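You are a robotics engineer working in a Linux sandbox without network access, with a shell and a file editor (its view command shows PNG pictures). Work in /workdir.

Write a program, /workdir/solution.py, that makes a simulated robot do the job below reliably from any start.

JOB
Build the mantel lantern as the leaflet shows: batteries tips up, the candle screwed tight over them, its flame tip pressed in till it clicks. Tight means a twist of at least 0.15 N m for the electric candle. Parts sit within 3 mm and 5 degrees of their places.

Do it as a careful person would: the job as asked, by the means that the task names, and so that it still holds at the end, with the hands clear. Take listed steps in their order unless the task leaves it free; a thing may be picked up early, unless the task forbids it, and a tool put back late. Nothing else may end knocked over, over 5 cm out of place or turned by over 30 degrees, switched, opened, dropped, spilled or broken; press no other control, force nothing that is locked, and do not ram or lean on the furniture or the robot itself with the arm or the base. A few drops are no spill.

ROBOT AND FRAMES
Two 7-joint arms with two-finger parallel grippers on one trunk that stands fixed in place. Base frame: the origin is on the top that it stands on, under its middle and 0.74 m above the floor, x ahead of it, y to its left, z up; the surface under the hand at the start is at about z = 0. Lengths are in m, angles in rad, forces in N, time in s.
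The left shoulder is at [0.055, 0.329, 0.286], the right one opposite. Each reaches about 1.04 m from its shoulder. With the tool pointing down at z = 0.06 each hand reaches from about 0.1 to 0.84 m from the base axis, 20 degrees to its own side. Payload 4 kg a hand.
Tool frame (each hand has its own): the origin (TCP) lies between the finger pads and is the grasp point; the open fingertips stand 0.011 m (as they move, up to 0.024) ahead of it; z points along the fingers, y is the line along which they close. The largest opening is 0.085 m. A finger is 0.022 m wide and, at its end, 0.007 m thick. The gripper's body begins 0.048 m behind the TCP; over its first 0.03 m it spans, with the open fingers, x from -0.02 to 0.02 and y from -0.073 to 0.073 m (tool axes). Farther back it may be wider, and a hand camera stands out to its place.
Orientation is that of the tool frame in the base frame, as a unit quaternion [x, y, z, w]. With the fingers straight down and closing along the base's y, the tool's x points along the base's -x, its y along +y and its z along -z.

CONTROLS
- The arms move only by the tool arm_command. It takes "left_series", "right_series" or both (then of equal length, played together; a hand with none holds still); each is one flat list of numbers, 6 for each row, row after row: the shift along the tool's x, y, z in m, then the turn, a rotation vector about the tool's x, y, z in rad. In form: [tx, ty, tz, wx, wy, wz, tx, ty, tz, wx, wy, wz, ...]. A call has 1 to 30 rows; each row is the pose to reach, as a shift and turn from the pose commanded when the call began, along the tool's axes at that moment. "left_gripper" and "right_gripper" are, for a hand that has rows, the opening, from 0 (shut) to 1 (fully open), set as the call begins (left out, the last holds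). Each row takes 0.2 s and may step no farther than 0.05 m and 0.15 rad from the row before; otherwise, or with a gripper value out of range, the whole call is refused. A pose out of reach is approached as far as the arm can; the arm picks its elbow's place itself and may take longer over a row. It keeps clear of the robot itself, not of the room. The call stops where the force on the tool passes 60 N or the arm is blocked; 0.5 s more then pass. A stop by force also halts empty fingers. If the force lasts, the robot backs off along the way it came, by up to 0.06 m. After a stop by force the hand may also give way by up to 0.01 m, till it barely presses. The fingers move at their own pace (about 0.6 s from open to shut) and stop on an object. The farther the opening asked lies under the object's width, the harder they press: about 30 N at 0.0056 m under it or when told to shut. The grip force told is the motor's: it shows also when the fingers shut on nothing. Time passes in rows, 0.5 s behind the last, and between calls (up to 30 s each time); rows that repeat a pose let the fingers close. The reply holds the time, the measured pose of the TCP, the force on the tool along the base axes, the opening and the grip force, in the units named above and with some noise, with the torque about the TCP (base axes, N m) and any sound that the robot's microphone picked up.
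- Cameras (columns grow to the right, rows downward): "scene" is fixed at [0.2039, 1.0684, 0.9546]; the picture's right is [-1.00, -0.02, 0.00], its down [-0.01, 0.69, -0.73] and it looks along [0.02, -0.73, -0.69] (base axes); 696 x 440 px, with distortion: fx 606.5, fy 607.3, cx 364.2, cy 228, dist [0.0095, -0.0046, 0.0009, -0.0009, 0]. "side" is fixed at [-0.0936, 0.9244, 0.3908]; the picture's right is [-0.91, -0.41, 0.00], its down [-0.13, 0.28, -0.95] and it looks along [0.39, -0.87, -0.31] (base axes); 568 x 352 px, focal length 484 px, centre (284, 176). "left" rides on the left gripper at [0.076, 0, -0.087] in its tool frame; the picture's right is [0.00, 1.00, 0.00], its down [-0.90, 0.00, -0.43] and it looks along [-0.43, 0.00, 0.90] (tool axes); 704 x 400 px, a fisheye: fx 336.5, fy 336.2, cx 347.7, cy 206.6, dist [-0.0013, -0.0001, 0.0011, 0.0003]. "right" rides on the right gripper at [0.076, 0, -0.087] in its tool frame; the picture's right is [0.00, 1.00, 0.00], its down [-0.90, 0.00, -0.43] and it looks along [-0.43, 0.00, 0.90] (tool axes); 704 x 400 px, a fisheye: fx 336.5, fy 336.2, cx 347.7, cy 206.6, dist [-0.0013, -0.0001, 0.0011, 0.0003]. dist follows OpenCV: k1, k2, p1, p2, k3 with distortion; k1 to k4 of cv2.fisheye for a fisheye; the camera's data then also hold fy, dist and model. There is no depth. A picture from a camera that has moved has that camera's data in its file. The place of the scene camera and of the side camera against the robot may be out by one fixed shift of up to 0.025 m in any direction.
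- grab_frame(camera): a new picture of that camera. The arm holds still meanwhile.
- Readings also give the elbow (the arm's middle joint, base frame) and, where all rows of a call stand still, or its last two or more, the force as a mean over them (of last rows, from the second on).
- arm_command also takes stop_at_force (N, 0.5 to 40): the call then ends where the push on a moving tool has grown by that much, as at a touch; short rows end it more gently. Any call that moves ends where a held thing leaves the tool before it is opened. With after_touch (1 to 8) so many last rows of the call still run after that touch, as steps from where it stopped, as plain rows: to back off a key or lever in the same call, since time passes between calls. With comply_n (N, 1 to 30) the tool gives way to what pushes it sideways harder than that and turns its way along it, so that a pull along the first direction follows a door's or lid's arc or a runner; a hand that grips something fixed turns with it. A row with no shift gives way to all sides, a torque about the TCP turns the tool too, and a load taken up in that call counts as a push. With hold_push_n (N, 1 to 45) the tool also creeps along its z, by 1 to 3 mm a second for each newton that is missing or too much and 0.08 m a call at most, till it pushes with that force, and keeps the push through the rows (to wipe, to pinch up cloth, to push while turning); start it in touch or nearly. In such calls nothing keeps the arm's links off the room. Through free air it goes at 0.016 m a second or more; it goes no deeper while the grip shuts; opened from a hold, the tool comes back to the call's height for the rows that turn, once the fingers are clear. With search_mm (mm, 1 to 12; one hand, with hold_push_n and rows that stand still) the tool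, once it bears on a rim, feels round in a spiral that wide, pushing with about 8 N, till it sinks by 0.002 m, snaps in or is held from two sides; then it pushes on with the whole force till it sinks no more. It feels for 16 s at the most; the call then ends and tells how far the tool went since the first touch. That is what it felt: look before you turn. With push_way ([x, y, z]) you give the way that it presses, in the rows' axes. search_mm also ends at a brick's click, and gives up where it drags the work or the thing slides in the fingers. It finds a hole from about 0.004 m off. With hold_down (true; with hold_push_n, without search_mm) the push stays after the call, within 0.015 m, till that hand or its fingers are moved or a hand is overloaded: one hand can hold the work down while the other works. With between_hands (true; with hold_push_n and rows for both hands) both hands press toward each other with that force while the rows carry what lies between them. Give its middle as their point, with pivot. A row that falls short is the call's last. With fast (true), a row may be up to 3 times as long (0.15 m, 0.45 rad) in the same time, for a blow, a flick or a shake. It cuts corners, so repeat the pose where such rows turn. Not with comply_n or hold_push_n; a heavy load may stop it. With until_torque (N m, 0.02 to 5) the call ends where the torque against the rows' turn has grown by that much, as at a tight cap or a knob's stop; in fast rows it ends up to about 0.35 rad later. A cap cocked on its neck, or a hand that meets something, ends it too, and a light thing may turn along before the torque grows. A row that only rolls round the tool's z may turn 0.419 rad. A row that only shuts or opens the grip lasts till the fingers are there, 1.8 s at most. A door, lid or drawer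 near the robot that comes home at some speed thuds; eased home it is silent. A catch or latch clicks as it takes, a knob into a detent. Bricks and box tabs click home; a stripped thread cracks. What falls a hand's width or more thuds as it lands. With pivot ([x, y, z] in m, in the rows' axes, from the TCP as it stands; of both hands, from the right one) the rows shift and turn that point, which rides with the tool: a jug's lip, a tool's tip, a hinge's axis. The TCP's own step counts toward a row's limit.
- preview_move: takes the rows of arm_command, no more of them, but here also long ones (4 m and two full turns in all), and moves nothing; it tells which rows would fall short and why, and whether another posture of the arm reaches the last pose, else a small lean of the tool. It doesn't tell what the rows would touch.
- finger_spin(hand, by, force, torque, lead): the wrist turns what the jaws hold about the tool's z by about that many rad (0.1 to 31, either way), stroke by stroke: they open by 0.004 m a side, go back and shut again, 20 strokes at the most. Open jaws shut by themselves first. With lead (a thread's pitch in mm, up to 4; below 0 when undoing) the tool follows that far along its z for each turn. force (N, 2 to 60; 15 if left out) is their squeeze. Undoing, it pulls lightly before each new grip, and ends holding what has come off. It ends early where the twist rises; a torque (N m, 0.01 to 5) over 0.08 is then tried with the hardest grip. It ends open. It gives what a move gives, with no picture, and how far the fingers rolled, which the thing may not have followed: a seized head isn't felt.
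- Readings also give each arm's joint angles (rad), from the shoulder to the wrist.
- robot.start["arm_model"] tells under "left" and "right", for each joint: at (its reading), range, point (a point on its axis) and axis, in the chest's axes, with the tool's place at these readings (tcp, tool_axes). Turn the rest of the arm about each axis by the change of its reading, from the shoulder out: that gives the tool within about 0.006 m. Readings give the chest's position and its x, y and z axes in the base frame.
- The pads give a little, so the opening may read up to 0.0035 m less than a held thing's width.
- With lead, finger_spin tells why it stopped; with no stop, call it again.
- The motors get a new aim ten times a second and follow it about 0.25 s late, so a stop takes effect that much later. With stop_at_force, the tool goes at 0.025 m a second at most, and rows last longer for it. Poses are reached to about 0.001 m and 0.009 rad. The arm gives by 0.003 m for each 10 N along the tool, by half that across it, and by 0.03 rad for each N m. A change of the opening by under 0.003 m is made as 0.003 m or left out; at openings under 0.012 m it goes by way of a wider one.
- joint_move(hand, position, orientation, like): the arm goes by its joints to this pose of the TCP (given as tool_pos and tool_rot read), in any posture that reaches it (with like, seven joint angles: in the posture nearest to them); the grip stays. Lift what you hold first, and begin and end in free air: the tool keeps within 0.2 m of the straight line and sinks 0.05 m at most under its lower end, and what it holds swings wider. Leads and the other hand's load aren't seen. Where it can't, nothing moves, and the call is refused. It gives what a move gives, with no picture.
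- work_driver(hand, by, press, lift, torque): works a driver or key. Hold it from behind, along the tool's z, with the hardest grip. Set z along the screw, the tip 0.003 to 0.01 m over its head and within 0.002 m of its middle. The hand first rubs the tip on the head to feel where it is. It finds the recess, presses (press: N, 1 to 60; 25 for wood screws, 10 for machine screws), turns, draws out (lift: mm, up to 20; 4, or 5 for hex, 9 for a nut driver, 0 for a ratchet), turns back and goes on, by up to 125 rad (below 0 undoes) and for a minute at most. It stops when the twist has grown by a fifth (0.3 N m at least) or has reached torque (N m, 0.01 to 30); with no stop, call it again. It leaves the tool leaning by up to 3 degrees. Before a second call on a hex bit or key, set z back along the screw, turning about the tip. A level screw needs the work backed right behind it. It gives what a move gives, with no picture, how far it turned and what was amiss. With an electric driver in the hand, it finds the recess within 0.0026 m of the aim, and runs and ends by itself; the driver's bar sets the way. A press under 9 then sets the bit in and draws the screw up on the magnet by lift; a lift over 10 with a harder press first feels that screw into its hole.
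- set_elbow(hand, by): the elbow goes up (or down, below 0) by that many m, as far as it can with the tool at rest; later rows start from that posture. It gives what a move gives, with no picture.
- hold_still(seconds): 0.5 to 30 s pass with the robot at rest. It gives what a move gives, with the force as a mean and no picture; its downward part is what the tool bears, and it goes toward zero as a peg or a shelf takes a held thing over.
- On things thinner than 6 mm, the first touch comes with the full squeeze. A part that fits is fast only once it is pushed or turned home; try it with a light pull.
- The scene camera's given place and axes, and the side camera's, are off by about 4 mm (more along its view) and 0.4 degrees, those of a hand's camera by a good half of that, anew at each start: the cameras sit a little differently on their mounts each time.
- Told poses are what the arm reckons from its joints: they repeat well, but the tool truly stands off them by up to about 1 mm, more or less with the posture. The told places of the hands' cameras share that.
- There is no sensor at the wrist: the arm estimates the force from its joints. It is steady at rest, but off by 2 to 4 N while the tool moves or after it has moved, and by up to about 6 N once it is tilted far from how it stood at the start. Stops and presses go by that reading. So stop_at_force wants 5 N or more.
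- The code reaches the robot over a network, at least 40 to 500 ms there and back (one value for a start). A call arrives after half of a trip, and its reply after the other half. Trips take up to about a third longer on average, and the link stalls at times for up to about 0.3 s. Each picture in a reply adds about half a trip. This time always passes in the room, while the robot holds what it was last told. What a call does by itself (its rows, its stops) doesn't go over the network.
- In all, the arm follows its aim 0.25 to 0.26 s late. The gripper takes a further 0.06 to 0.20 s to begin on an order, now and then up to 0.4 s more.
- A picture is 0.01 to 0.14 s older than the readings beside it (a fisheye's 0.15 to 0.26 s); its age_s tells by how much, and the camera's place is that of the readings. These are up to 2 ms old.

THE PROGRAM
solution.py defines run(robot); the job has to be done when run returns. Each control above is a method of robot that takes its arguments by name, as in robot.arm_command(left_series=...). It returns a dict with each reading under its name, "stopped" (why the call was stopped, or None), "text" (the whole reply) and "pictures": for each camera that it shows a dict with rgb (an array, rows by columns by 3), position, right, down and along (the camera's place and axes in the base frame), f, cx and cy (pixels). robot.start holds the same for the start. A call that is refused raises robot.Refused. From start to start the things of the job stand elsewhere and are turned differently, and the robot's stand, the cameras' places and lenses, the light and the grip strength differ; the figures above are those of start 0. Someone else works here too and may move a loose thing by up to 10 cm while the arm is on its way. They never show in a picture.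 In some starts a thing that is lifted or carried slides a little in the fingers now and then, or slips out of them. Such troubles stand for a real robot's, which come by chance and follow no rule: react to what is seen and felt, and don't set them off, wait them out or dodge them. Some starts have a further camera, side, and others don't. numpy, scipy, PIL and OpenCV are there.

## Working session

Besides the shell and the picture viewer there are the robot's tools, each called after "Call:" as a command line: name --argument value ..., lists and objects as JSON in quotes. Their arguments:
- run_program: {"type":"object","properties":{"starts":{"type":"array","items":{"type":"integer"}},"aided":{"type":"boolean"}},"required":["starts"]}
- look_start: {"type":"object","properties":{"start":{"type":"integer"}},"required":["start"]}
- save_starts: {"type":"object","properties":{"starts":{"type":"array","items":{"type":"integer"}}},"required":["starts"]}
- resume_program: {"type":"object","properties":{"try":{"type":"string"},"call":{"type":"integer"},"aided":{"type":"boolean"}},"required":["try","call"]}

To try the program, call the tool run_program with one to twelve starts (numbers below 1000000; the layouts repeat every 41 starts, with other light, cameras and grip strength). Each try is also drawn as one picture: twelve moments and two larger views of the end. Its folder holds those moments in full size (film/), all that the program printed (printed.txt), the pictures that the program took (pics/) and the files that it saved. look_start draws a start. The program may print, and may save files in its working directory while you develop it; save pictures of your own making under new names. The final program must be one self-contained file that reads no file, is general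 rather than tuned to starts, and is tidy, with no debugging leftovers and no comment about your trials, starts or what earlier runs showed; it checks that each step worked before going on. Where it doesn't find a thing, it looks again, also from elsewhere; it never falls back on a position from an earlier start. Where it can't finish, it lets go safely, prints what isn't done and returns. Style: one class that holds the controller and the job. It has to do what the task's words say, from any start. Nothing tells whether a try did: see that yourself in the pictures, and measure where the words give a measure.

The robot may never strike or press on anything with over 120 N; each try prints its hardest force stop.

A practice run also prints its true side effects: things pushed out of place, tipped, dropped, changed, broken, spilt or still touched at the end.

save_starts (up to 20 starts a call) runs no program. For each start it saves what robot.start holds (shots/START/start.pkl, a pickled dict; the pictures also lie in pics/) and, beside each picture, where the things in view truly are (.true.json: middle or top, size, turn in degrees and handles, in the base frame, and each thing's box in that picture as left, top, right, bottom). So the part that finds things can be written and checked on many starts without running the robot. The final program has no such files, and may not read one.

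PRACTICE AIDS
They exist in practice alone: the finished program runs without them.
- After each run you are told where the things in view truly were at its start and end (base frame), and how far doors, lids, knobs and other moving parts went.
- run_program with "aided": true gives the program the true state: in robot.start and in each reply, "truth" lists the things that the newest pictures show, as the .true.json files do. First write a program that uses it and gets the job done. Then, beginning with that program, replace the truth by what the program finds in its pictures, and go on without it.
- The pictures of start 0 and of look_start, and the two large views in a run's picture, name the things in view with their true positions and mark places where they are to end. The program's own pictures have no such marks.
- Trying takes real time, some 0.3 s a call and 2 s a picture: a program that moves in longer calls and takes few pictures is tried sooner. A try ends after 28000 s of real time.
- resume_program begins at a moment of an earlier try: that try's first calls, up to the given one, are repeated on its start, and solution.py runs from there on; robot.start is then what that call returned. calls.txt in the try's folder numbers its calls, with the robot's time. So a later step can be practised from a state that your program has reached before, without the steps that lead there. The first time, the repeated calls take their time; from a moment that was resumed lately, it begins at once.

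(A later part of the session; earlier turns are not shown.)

View /workdir/v/a.png

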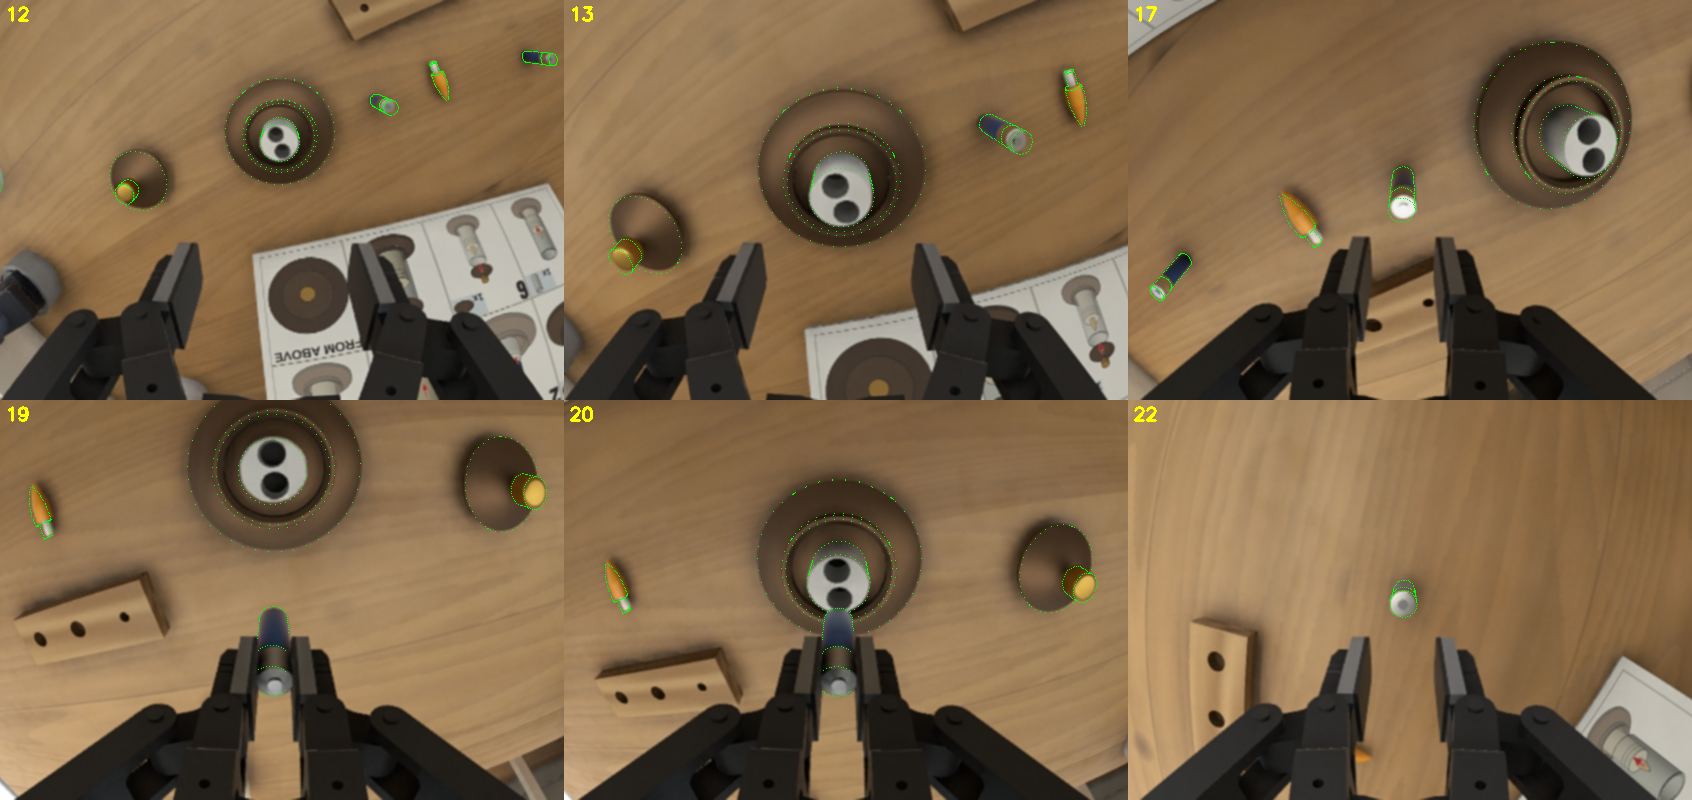

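```bash
cd /workdir && cat build.sh && wc -l src/*.py && cat src/00_head.py src/10_motion.py
```

```text
cat src/*.py $@ > solution.py; python3 -m py_compile solution.py
  101 src/00_head.py
  295 src/10_motion.py
  247 src/20_pictures.py
  194 src/30_fitting.py
  148 src/40_planning.py
  130 src/50_looking.py
  143 src/60_handling.py
   58 src/70_job.py
 1316 total
"""Builds the mantel lantern: two batteries, candle, flame tip, chimney and roof onto the foot.

Every part is a body of revolution.  Its pose is (base, axis): the middle of its lower end and the
way from there to its upper end.  Lengths are in m, angles in rad, all in the robot's base frame.
"""
import itertools
import math

import cv2
import numpy as np
from scipy.spatial import cKDTree
from scipy.spatial.transform import Rotation

HANDS = ("left", "right")
UP = np.array([0.0, 0.0, 1.0])
FULL_OPEN = 0.085
STEPS = ["battery 1", "battery 2", "candle", "flame", "chimney", "roof"]
TABLE_MIDDLE, TABLE_SPAN = (0.42, 0.0), 0.62       # the square that the arms can reach

# Each part's section (radius, height along its axis), and the corners of it that show as edges.
SECTION = {kind: (np.array(corners) / 1000, edges) for kind, (corners, edges) in {
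    "foot": ([(0, 0), (56, 0), (56, 10), (36, 18.5), (36, 28), (33.4, 28), (30.4, 25), (30.4, 18), (17.8, 18),
              (17.8, 49.5), (0, 49.5)], (1, 2, 3, 4, 5, 8, 9)),
    "battery": ([(0, 0), (7, 0), (7, 35), (7, 49), (0, 49)], (1, 2, 3)),
    "candle": ([(0, 60), (18.5, 60), (18.5, 0), (23, 0), (23, 76), (4.6, 76), (4, 65), (0, 65)], (2, 3, 4, 5)),
    "flame": ([(0, 0), (3.8, 0), (3.8, 12), (6.8, 12), (7.2, 20), (6.5, 28), (4, 37), (0.5, 45), (0, 45)], (1, 3)),
    "chimney": ([(26, 0), (29.3, 0), (29.3, 135), (26, 135)], (1, 2, 3)),
    "roof": ([(0, 0), (25, 0), (25, 10), (36, 10), (36, 12.7), (5, 30), (5, 35), (11, 35), (11, 49), (10, 50),
              (0, 50)], (4, 7, 8)),
}.items()}
LENGTH = {"foot": 0.05, "battery": 0.05, "candle": 0.076, "flame": 0.045, "chimney": 0.135, "roof": 0.05}
# Cylinders (radius, from, to along the axis) that stand for each part as an obstacle.
SOLID = {
    "foot": [(0.056, 0, 0.012), (0.047, 0, 0.017), (0.036, 0, 0.028), (0.018, 0, 0.05)],
    "battery": [(0.007, 0, 0.05)],
    "candle": [(0.023, 0, 0.076)],
    "flame": [(0.004, 0, 0.045), (0.007, 0.012, 0.034)],
    "chimney": [(0.0295, 0, 0.135)],
    "roof": [(0.025, 0, 0.025), (0.036, 0.01, 0.018), (0.011, 0, 0.05)],
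}
# How each part is gripped: its width, the pinch's height on it, the fingertips' reach past the pinch, the best lean.
GRIP = {"battery": (0.014, 0.041, 0.006, 0.0), "candle": (0.046, 0.052, 0.012, 0.9), "flame": (0.0143, 0.023, 0.006, 1.45),
        "chimney": (0.0586, 0.117, 0.012, 0.0), "roof": (0.022, 0.043, 0.006, 0.0)}
# Heights of each part's lower end: above all that it goes over, where its fit begins, and in its seat.
SEAT = {"battery": (0.075, 0.0495, 0.02), "candle": (0.078, 0.0495, 0.024), "flame": (0.104, 0.096, 0.085),
        "chimney": (0.142, 0.028, 0.018), "roof": (0.163, 0.153, 0.143)}
BORE_OFFSET, BORE_RADIUS = 0.00855, 0.0073
# Colours, told against the table's wood; "free" is space through which some view sees that wood.
FREE, WOOD, DARK, HOLE, PALE, CREAM, BLUE, ORANGE, BRASS, DULL = range(10)
# What each part looks like: a colour with the rings (radius, height) that have it.
LOOKS = {
    "foot": [(DARK, [(0.048, 0.012)]), (DULL, [(0.016, 0.047)]), (WOOD, [(0.07, 0)]), (DARK, [(0.033, 0.026)])],
    "battery": [(BLUE, [(0, 0.008), (0, 0.022)]), (PALE, [(0, 0.045)]), (FREE, [(0.018, 0.012), (0.018, 0.04)])],
    "candle": [(CREAM, [(0.021, 0.005), (0.021, 0.038), (0.021, 0.071)]), (FREE, [(0.04, 0.01), (0.04, 0.066)]),
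               (FREE, [(0.021, -0.009), (0.021, 0.085)])],
    "flame": [(ORANGE, [(0, 0.018), (0, 0.026), (0, 0.033)]), (PALE, [(0, 0.005)]), (FREE, [(0.015, 0.022)])],
    "chimney": [(DULL, [(0.024, 0.015)]), (DULL, [(0.024, 0.07)]), (DULL, [(0.026, 0.13)]),
                (FREE, [(0.042, 0.01), (0.042, 0.07), (0.042, 0.13)]), (FREE, [(0.025, 0.15)])],
    "roof": [(DARK, [(0.028, 0.015)]), (BRASS, [(0.005, 0.045)]), (WOOD, [(0.05, 0)])],
}


class Setback(Exception):
    """A step did not go as planned and has to be tried anew."""


def unit(v):
    v = np.asarray(v, float)
    return v / (np.linalg.norm(v, axis=-1, keepdims=True) + 1e-12)


def level(angle):
    """The level direction at this angle from the base's x."""
    return np.stack([np.cos(angle), np.sin(angle), 0 * np.asarray(angle)], -1)


def turned(vector):
    return Rotation.from_rotvec(vector).as_matrix()


def ramp(value, none, full):
    return np.clip((value - none) / (full - none), 0, 1)


def kind_of(name):
    return name.split()[0]


def across(axis):
    """Two directions square to the axis and to each other."""
    first = unit(np.cross(axis, UP) if abs(axis[2]) < 0.9 else np.cross([0, 1.0, 0], axis))
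    return first, np.cross(axis, first)


def hand_axes(axis, side, lean):
    """Tool axes that point down a part's axis, with the camera to one side, leaning away from it."""
    sin, cos = np.sin(lean)[..., None], np.cos(lean)[..., None]
    x, z = cos * side + sin * axis, sin * side - cos * axis
    return np.stack([x, np.cross(z, x), z], -1)


class LanternBuilder:
    def __init__(self, robot):
        self.robot = robot
        self.state = dict(robot.start)
        self.random = np.random.default_rng(0)
        self.arms = {hand: self.read_arm(hand) for hand in HANDS}
        self.mount = {hand: np.zeros(6) for hand in HANDS}   # how each hand camera sits off its told place
        self.calibrated = set()
        self.rays, self.wood = {}, {}
        self.parts = {}                                      # name -> (base, axis) of what is not in a hand
        self.seated = []                                     # the parts that are built in
        self.missing = set()
        self.bore_angle = None
        self.restless = 0.0                                  # how far plans vary after a setback
        self.held = {hand: None for hand in HANDS}           # (name, base, axis) in the tool frame
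        self.room = {"unseen": self.convex([UP, -level(0.0)], [0.27, -0.12]),      # guesses till the first look
                     "ahead": self.convex([-level(0.0)], [-0.7]),
                     "left": self.convex([[0, -1, 0]], [-0.48]), "right": self.convex([[0, 1, 0]], [-0.48])}

    # ------------------------------------------------------------------ controls

    def note(self, *words):
        print(f"[{self.state['time']:.0f}]", *(np.round(np.hstack(w), 4) if isinstance(w, (tuple, np.ndarray)) else round(float(w), 4) if isinstance(w, (float, np.floating)) else w for w in words))

    def dump(self, view):
        import pickle
        self.views = getattr(self, "views", 0) + 1
        keep = {k: getattr(self, k) for k in ("mount", "calibrated", "parts", "held", "seated", "room", "bore_angle", "missing", "wood")}
        keep["state"] = {k: v for k, v in self.state.items() if k != "pictures"}
        keep["hand"] = view["hand"]
        pickle.dump(keep, open(f"view_{self.views:03d}.pkl", "wb"))
        print(f"  view {self.views} {view['hand']}")

    def send(self, control, **arguments):
        reply = getattr(self.robot, control)(**arguments)
        self.state.update(reply)
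        return reply

    def pose(self, hand):
        return (np.array(self.state[hand + "_tool_pos"]),
                Rotation.from_quat(self.state[hand + "_tool_rot"]).as_matrix())

    def joints(self, hand):
        return np.array(self.state[hand + "_joint angles"])

    def opening(self, hand):
        return self.state[hand + "_grip_width"]

    def move(self, hand, place=None, axes=None, opening=None, step=0.03, rest=0, **options):
        """One straight move of the tool; gives the reply."""
        here, now = self.pose(hand)
        shift = np.zeros(3) if place is None else now.T @ (place - here)
        turn = np.zeros(3) if axes is None else Rotation.from_matrix(now.T @ axes).as_rotvec()
        count = math.ceil(max(np.linalg.norm(shift) / step, np.linalg.norm(turn) / 0.14, 1))
        count = min(count, 30 - rest)
        shares = np.minimum(np.arange(1, count + rest + 1) / count, 1)
        options[hand + "_series"] = np.outer(shares, np.r_[shift, turn]).ravel().tolist()
        if opening is not None:
            options[hand + "_gripper"] = float(np.clip(opening / FULL_OPEN, 0, 1))
        reply = self.send("arm_command", **options)
        self.check_hold(hand)
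        return reply

    def reach(self, hand, place, axes=None, within=0.002, **options):
        """A straight move through free air, corrected till the tool is there."""
        for _ in range(4):
            reply = self.move(hand, place, axes, **options)
            miss = np.linalg.norm(self.pose(hand)[0] - place)
            if reply["stopped"] or miss > 0.012:
                raise Setback(f"the {hand} hand did not get to its pose")
            if miss < within:
                break

    def check_hold(self, hand):
        if self.held[hand] and self.opening(hand) < GRIP[kind_of(self.held[hand][0])][0] - 0.007:
            name, self.held[hand] = self.held[hand][0], None
            raise Setback(f"the {name} slipped out of the fingers")

    # ------------------------------------------------------------------ kinematics

    def read_arm(self, hand):
        """The arm's joint axes in the base frame, and a stock of postures to start searches from."""
        model = self.state["arm_model"][hand]
        chest, origin = np.array(self.state["chest axes"]).T, np.array(self.state["chest position"])
        arm = {"at": np.array(model["at"]), "range": np.array(model["range"]).T,
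               "point": np.array(model["point"]) @ chest.T + origin, "axis": unit(np.array(model["axis"]) @ chest.T),
               "tcp": chest @ model["tcp"] + origin,
               "axes": Rotation.from_matrix(chest @ np.array(model["tool_axes"]).T).as_matrix()}
        stock = self.random.uniform([-2.4, -0.4, -1.0, 0.1, -2.9, -2, -3], [2.4, 1.8, 1.0, 2.5, 2.9, 2, 3], (200000, 7))
        place, axes = self.forward(arm, stock)[:2]
        useful = (axes[:, 2, 2] < 0.3) & (place[:, 2] > -0.05) & (place[:, 2] < 0.55) & (place[:, 0] > -0.15)
        arm["stock"], arm["index"] = stock[useful], cKDTree(self.pose_key(place[useful], axes[useful]))
        return arm

    @staticmethod
    def pose_key(place, axes):
        return np.hstack([place - 0.31 * axes[:, :, 2], 0.25 * axes[:, :, 2], 0.12 * axes[:, :, 0]])

    @staticmethod
    def forward(arm, postures):
        """Tool place, tool axes, joint points and joint axes for rows of joint angles."""
        turn, shift = np.tile(np.eye(3), (len(postures), 1, 1)), np.zeros((len(postures), 3))
        points, axes = [], []
        for point, axis, angle in zip(arm["point"], arm["axis"], (postures - arm["at"]).T[:, :, None, None]):
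            points.append(turn @ point + shift)
            axes.append(turn @ axis)
            cross = np.cross(np.eye(3), axis)
            turn = turn @ (np.eye(3) + np.sin(angle) * cross + (1 - np.cos(angle)) * (cross @ cross))
            shift = points[-1] - turn @ point
        return turn @ arm["tcp"] + shift, turn @ arm["axes"], np.stack(points, 1), np.stack(axes, 1)

    def inverse(self, hand, place, axes, postures, rounds=24, relax=True):
        """Postures near the given ones that reach the poses, and whether they do."""
        arm = self.arms[hand]
        low, high = arm["range"]
        postures = np.array(postures, float)
        for left in range(rounds, -1, -1):
            tcp, now, points, ways = self.forward(arm, postures)
            error = np.hstack([place - tcp, 0.3 * Rotation.from_matrix(axes @ now.transpose(0, 2, 1)).as_rotvec()])
            if not left:
                return postures, np.linalg.norm(error, axis=1) < 0.002
            wish = np.zeros_like(postures)
            if relax and left > 5:
                wish = -0.5 * ((2 * postures - low - high) / (high - low)) ** 7
                wish[:, 2] -= 0.25 * postures[:, 2]
            gain = np.concatenate([np.cross(ways, tcp[:, None] - points), 0.3 * ways], 2)
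            jacobian = gain.transpose(0, 2, 1)
            need = error[..., None] - jacobian @ wish[..., None]
            change = wish + (gain @ np.linalg.solve(jacobian @ gain + 3e-4 * np.eye(6), need))[..., 0]
            change /= np.maximum(1, np.abs(change).max(1, keepdims=True) / 0.5)
            postures = np.clip(postures + change, low + 0.06, high - 0.06)

    def strain(self, hand, postures):
        """A cost for joints near their ends, a straight wrist and an elbow swung far out."""
        low, high = self.arms[hand]["range"]
        margin = np.minimum(postures - low, high - postures)
        return (12 * (np.maximum(0, 0.45 - margin) ** 2).sum(1) + 8 * np.maximum(0, 0.35 - np.abs(postures[:, 5])) ** 2
                + 0.15 * postures[:, 2] ** 2 + 0.02 * postures[:, 4] ** 2)

    # ------------------------------------------------------------------ clearance

    @staticmethod
    def convex(normals, offsets):
        return np.array(normals, float), np.array(offsets, float)

    @staticmethod
    def finger_reach(opening):
        """How far the fingertips stand ahead of the TCP."""
        return 0.024 - 0.057 * (1 - math.sqrt(1 - ((opening / 2 - 0.006) / 0.057) ** 2))

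    def hand_balls(self, opening, load=None):
        """Balls (x, y, z, radius) in the tool frame that stand for the hand and for what it holds."""
        tip, half = self.finger_reach(opening), opening / 2
        finger = [(x, half + 0.0035, tip - 0.003, 0.004) for x in (-0.0075, 0, 0.0075)]
        finger += [(x, half + 0.004, tip - 0.012, 0.005) for x in (-0.0065, 0.0065)]
        finger += [(x, half + 0.0065, tip - 0.023, 0.0075) for x in (-0.005, 0.005)]
        finger += [(0, half + 0.011, tip - 0.036, 0.013), (0, half + 0.014, tip - 0.053, 0.019),
                   (0, 0.03 + 0.27 * opening, -0.062, 0.023), (0, 0.04, -0.09, 0.025), (0.052, 0.024, -0.172, 0.032)]
        balls = finger + [(x, -y, z, r) for x, y, z, r in finger]
        balls += [(0, 0, -0.085, 0.04), (0, 0, -0.12, 0.043), (0.078, 0, -0.097, 0.028), (0.05, 0, -0.125, 0.025)]
        balls += [(0, 0, z, 0.05) for z in (-0.16, -0.2, -0.24, -0.275, -0.31)]
        if load:
            name, base, axis = load
            for radius, low, high in SOLID[kind_of(name)]:
                inset = min(radius * 0.6, (high - low) / 2)
                balls += [(*(base + axis * s), radius) for s in np.linspace(low + inset, high - inset, 3)]
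        return np.array(balls)

    @staticmethod
    def link_balls(points):
        """Balls along the upper arm and the forearm."""
        centres = [points[:, a] + share * (points[:, b] - points[:, a])
                   for a, b, shares in ((1, 3, (0.4, 0.55, 0.7, 0.85, 1)), (3, 5, (0.2, 0.4, 0.6, 0.8))) for share in shares]
        return np.stack(centres, 1), np.array([0.055] * 4 + [0.078] + [0.055] * 4)

    def body_balls(self, hand, postures, opening, load=None):
        place, axes, points, _ = self.forward(self.arms[hand], postures)
        balls = self.hand_balls(opening, load)
        centres, radii = self.link_balls(points)
        return (np.concatenate([place[:, None] + balls[:, :3] @ axes.transpose(0, 2, 1), centres], 1),
                np.r_[balls[:, 3], radii])

    @staticmethod
    def cylinder_distance(points, base, axis, radius, low, high):
        along = (points - base) @ axis
        out = np.sqrt(np.maximum(((points - base) ** 2).sum(-1) - along ** 2, 0)) - radius
        over = np.maximum(low - along, along - high)
        return np.hypot(np.maximum(out, 0), np.maximum(over, 0)) + np.minimum(np.maximum(out, over), 0)

    def robot_cylinders(self):
        """The two arms' stands and the post between them."""
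        return ([(self.arms[hand]["point"][1] * [1, 1, 0], UP, 0.057, 0, 0.33) for hand in HANDS]
                + [(np.array([0, y, 0.106]), level(0.0), 0.014, -0.115, 0.071) for y in (-0.017, 0, 0.017)]
                + [(np.zeros(3), UP, 0.049, 0, 0.09), (0.1 * UP, unit([-0.25, 0, 1]), 0.03, 0, 0.9)])

    def gaps(self, centres, radii, ignore=()):
        """Each ball's distance from the room, the parts and the robot's fixed members (not from the top)."""
        gap = np.full(centres.shape[:-1], 1.0)
        for normals, offsets in self.room.values():
            gap = np.minimum(gap, (centres @ normals.T - offsets).max(-1))
        for name, (base, axis) in self.parts.items():
            for solid in SOLID[kind_of(name)] if name not in ignore else ():
                gap = np.minimum(gap, self.cylinder_distance(centres, base, axis, *solid))
        for cylinder in self.robot_cylinders():
            gap = np.minimum(gap, self.cylinder_distance(centres, *cylinder) - 0.004)
        return gap - radii

    @staticmethod
    def ball_gaps(centres, radii, others, sizes):
        others, sizes = others[sizes > 0.012], sizes[sizes > 0.012]
        square = (centres ** 2).sum(-1, keepdims=True) - 2 * centres @ others.T + (others ** 2).sum(-1)
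        return (np.sqrt(np.maximum(square, 0)) - sizes).min(-1) - radii

    def clearance(self, hand, postures, opening, load=None, ignore=(), alone=False):
        """The least gap of each posture; bulky members need more room than the fingers."""
        centres, radii = self.body_balls(hand, postures, opening, load)
        height = centres[..., 2] - radii
        gap = np.minimum(self.gaps(centres, radii, ignore), np.where(radii < 0.008, 8 * (height + 0.002), height))
        if not alone:
            other = HANDS[hand == "left"]
            far, sizes = self.body_balls(other, self.joints(other)[None], self.opening(other), self.held[other])
            gap = np.minimum(gap, self.ball_gaps(centres, radii, far[0], sizes) - 0.015)
        return (gap - np.where(radii > 0.045, 0.012, 0)).min(1)

    # ------------------------------------------------------------------ paths

    def postures_for(self, hand, place, axes, seeds=6):
        """Several postures for each pose: their pose numbers and the postures."""
        arm = self.arms[hand]
        near = arm["index"].query(self.pose_key(place, axes), seeds)[1]
        number = np.repeat(np.arange(len(place)), seeds)
        postures, good = self.inverse(hand, place[number], axes[number], arm["stock"][near.ravel()])
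        good &= np.abs(postures[:, 2]) < 1.7
        return number[good], postures[good]

    @staticmethod
    def sampled(corners, spacing=0.05):
        """Postures along a path that is straight in the joints between its corners."""
        pieces = [np.linspace(a, b, 2 + int(np.abs((b - a) * [1, 1, 0.7, 0.8, 0.5, 0.5, 0.25]).max() / spacing))
                  for a, b in zip(corners, corners[1:])]
        return np.vstack(pieces)

    def find_path(self, hand, start, goal, opening, load=None):
        """Corners of a short and low path clear of everything, or None."""
        arm, ends = self.arms[hand], np.array([start, goal])
        place, axes = self.forward(arm, ends)[:2]
        raised = [self.inverse(hand, place + rise * UP, axes, ends, 10, False)[0] for rise in (0.05, 0.1, 0.17, 0.25)]
        paths = [[start, goal]]
        for first, last in raised:
            paths += [[start, first, goal], [start, last, goal], [start, first, last, goal]]
        low, high = arm["range"]
        for _ in range(120):
            first, last = raised[self.random.integers(4)] if self.random.random() < 0.6 else ends
            via = first + (last - first) * np.clip(self.random.normal(0.5, 0.45, 7), -0.1, 1.1)
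            via += self.random.normal(0, 0.25, 7) * self.random.random()
            paths.append([start, first, np.clip(via, low + 0.1, high - 0.1), last, goal])
        at_ends = np.minimum(self.clearance(hand, ends, opening, load) - 0.003, 0.022)
        ranked = []
        for path in paths:
            postures = self.sampled(path)
            tcp = self.forward(arm, postures)[0]
            length = np.linalg.norm(np.diff(tcp, axis=0), axis=1).sum() + 0.05 * np.abs(np.diff(postures, axis=0)).sum()
            ranked.append((length + 0.02 * len(path) + (3 if load else 0.5) * tcp[:, 2].max(), len(ranked), path, postures, tcp))
        for _, _, path, postures, tcp in sorted(ranked):
            need = (at_ends + 0.25 * np.linalg.norm(tcp[:, None] - place, axis=2)).min(1).clip(None, 0.022)
            if all((self.clearance(hand, postures[k::4], opening, load) >= need[k::4]).all() for k in (2, 0, 1, 3)
                   if len(postures) > k):
                return path
        return None

    def travel(self, hand, goal):
        """Takes the arm to a posture by a clear path; tells whether there was one."""
        path = self.find_path(hand, self.joints(hand), goal, self.opening(hand), self.held[hand]) or []
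        for start, end in zip(path, path[1:]):
            if np.abs(end - start).max() > 0.01:
                self.hop(hand, start, end)
        return bool(path)

    def hop(self, hand, start, end, splits=3):
        """One piece of a path; it is halved where it bends much or is refused."""
        place, axes = self.forward(self.arms[hand], np.linspace(start, end, 9))[:2]
        bend = np.linalg.norm(place - np.linspace(place[0], place[-1], 9), axis=1).max()
        if not splits or (bend < 0.12 and place[:, 2].min() > place[[0, -1], 2].min() - 0.03):
            try:
                reply = self.send("joint_move", hand=hand, position=place[-1].tolist(), like=end.tolist(),
                                  orientation=Rotation.from_matrix(axes[-1]).as_quat().tolist())
                self.check_hold(hand)
                if reply["stopped"]:
                    raise Setback(f"the {hand} arm was stopped on its way")
                return
            except self.robot.Refused:
                if not splits:
                    return self.reach(hand, place[-1], axes[-1], within=0.01)
        self.hop(hand, start, (start + end) / 2, splits - 1)
        self.hop(hand, (start + end) / 2, end, splits - 1)
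```

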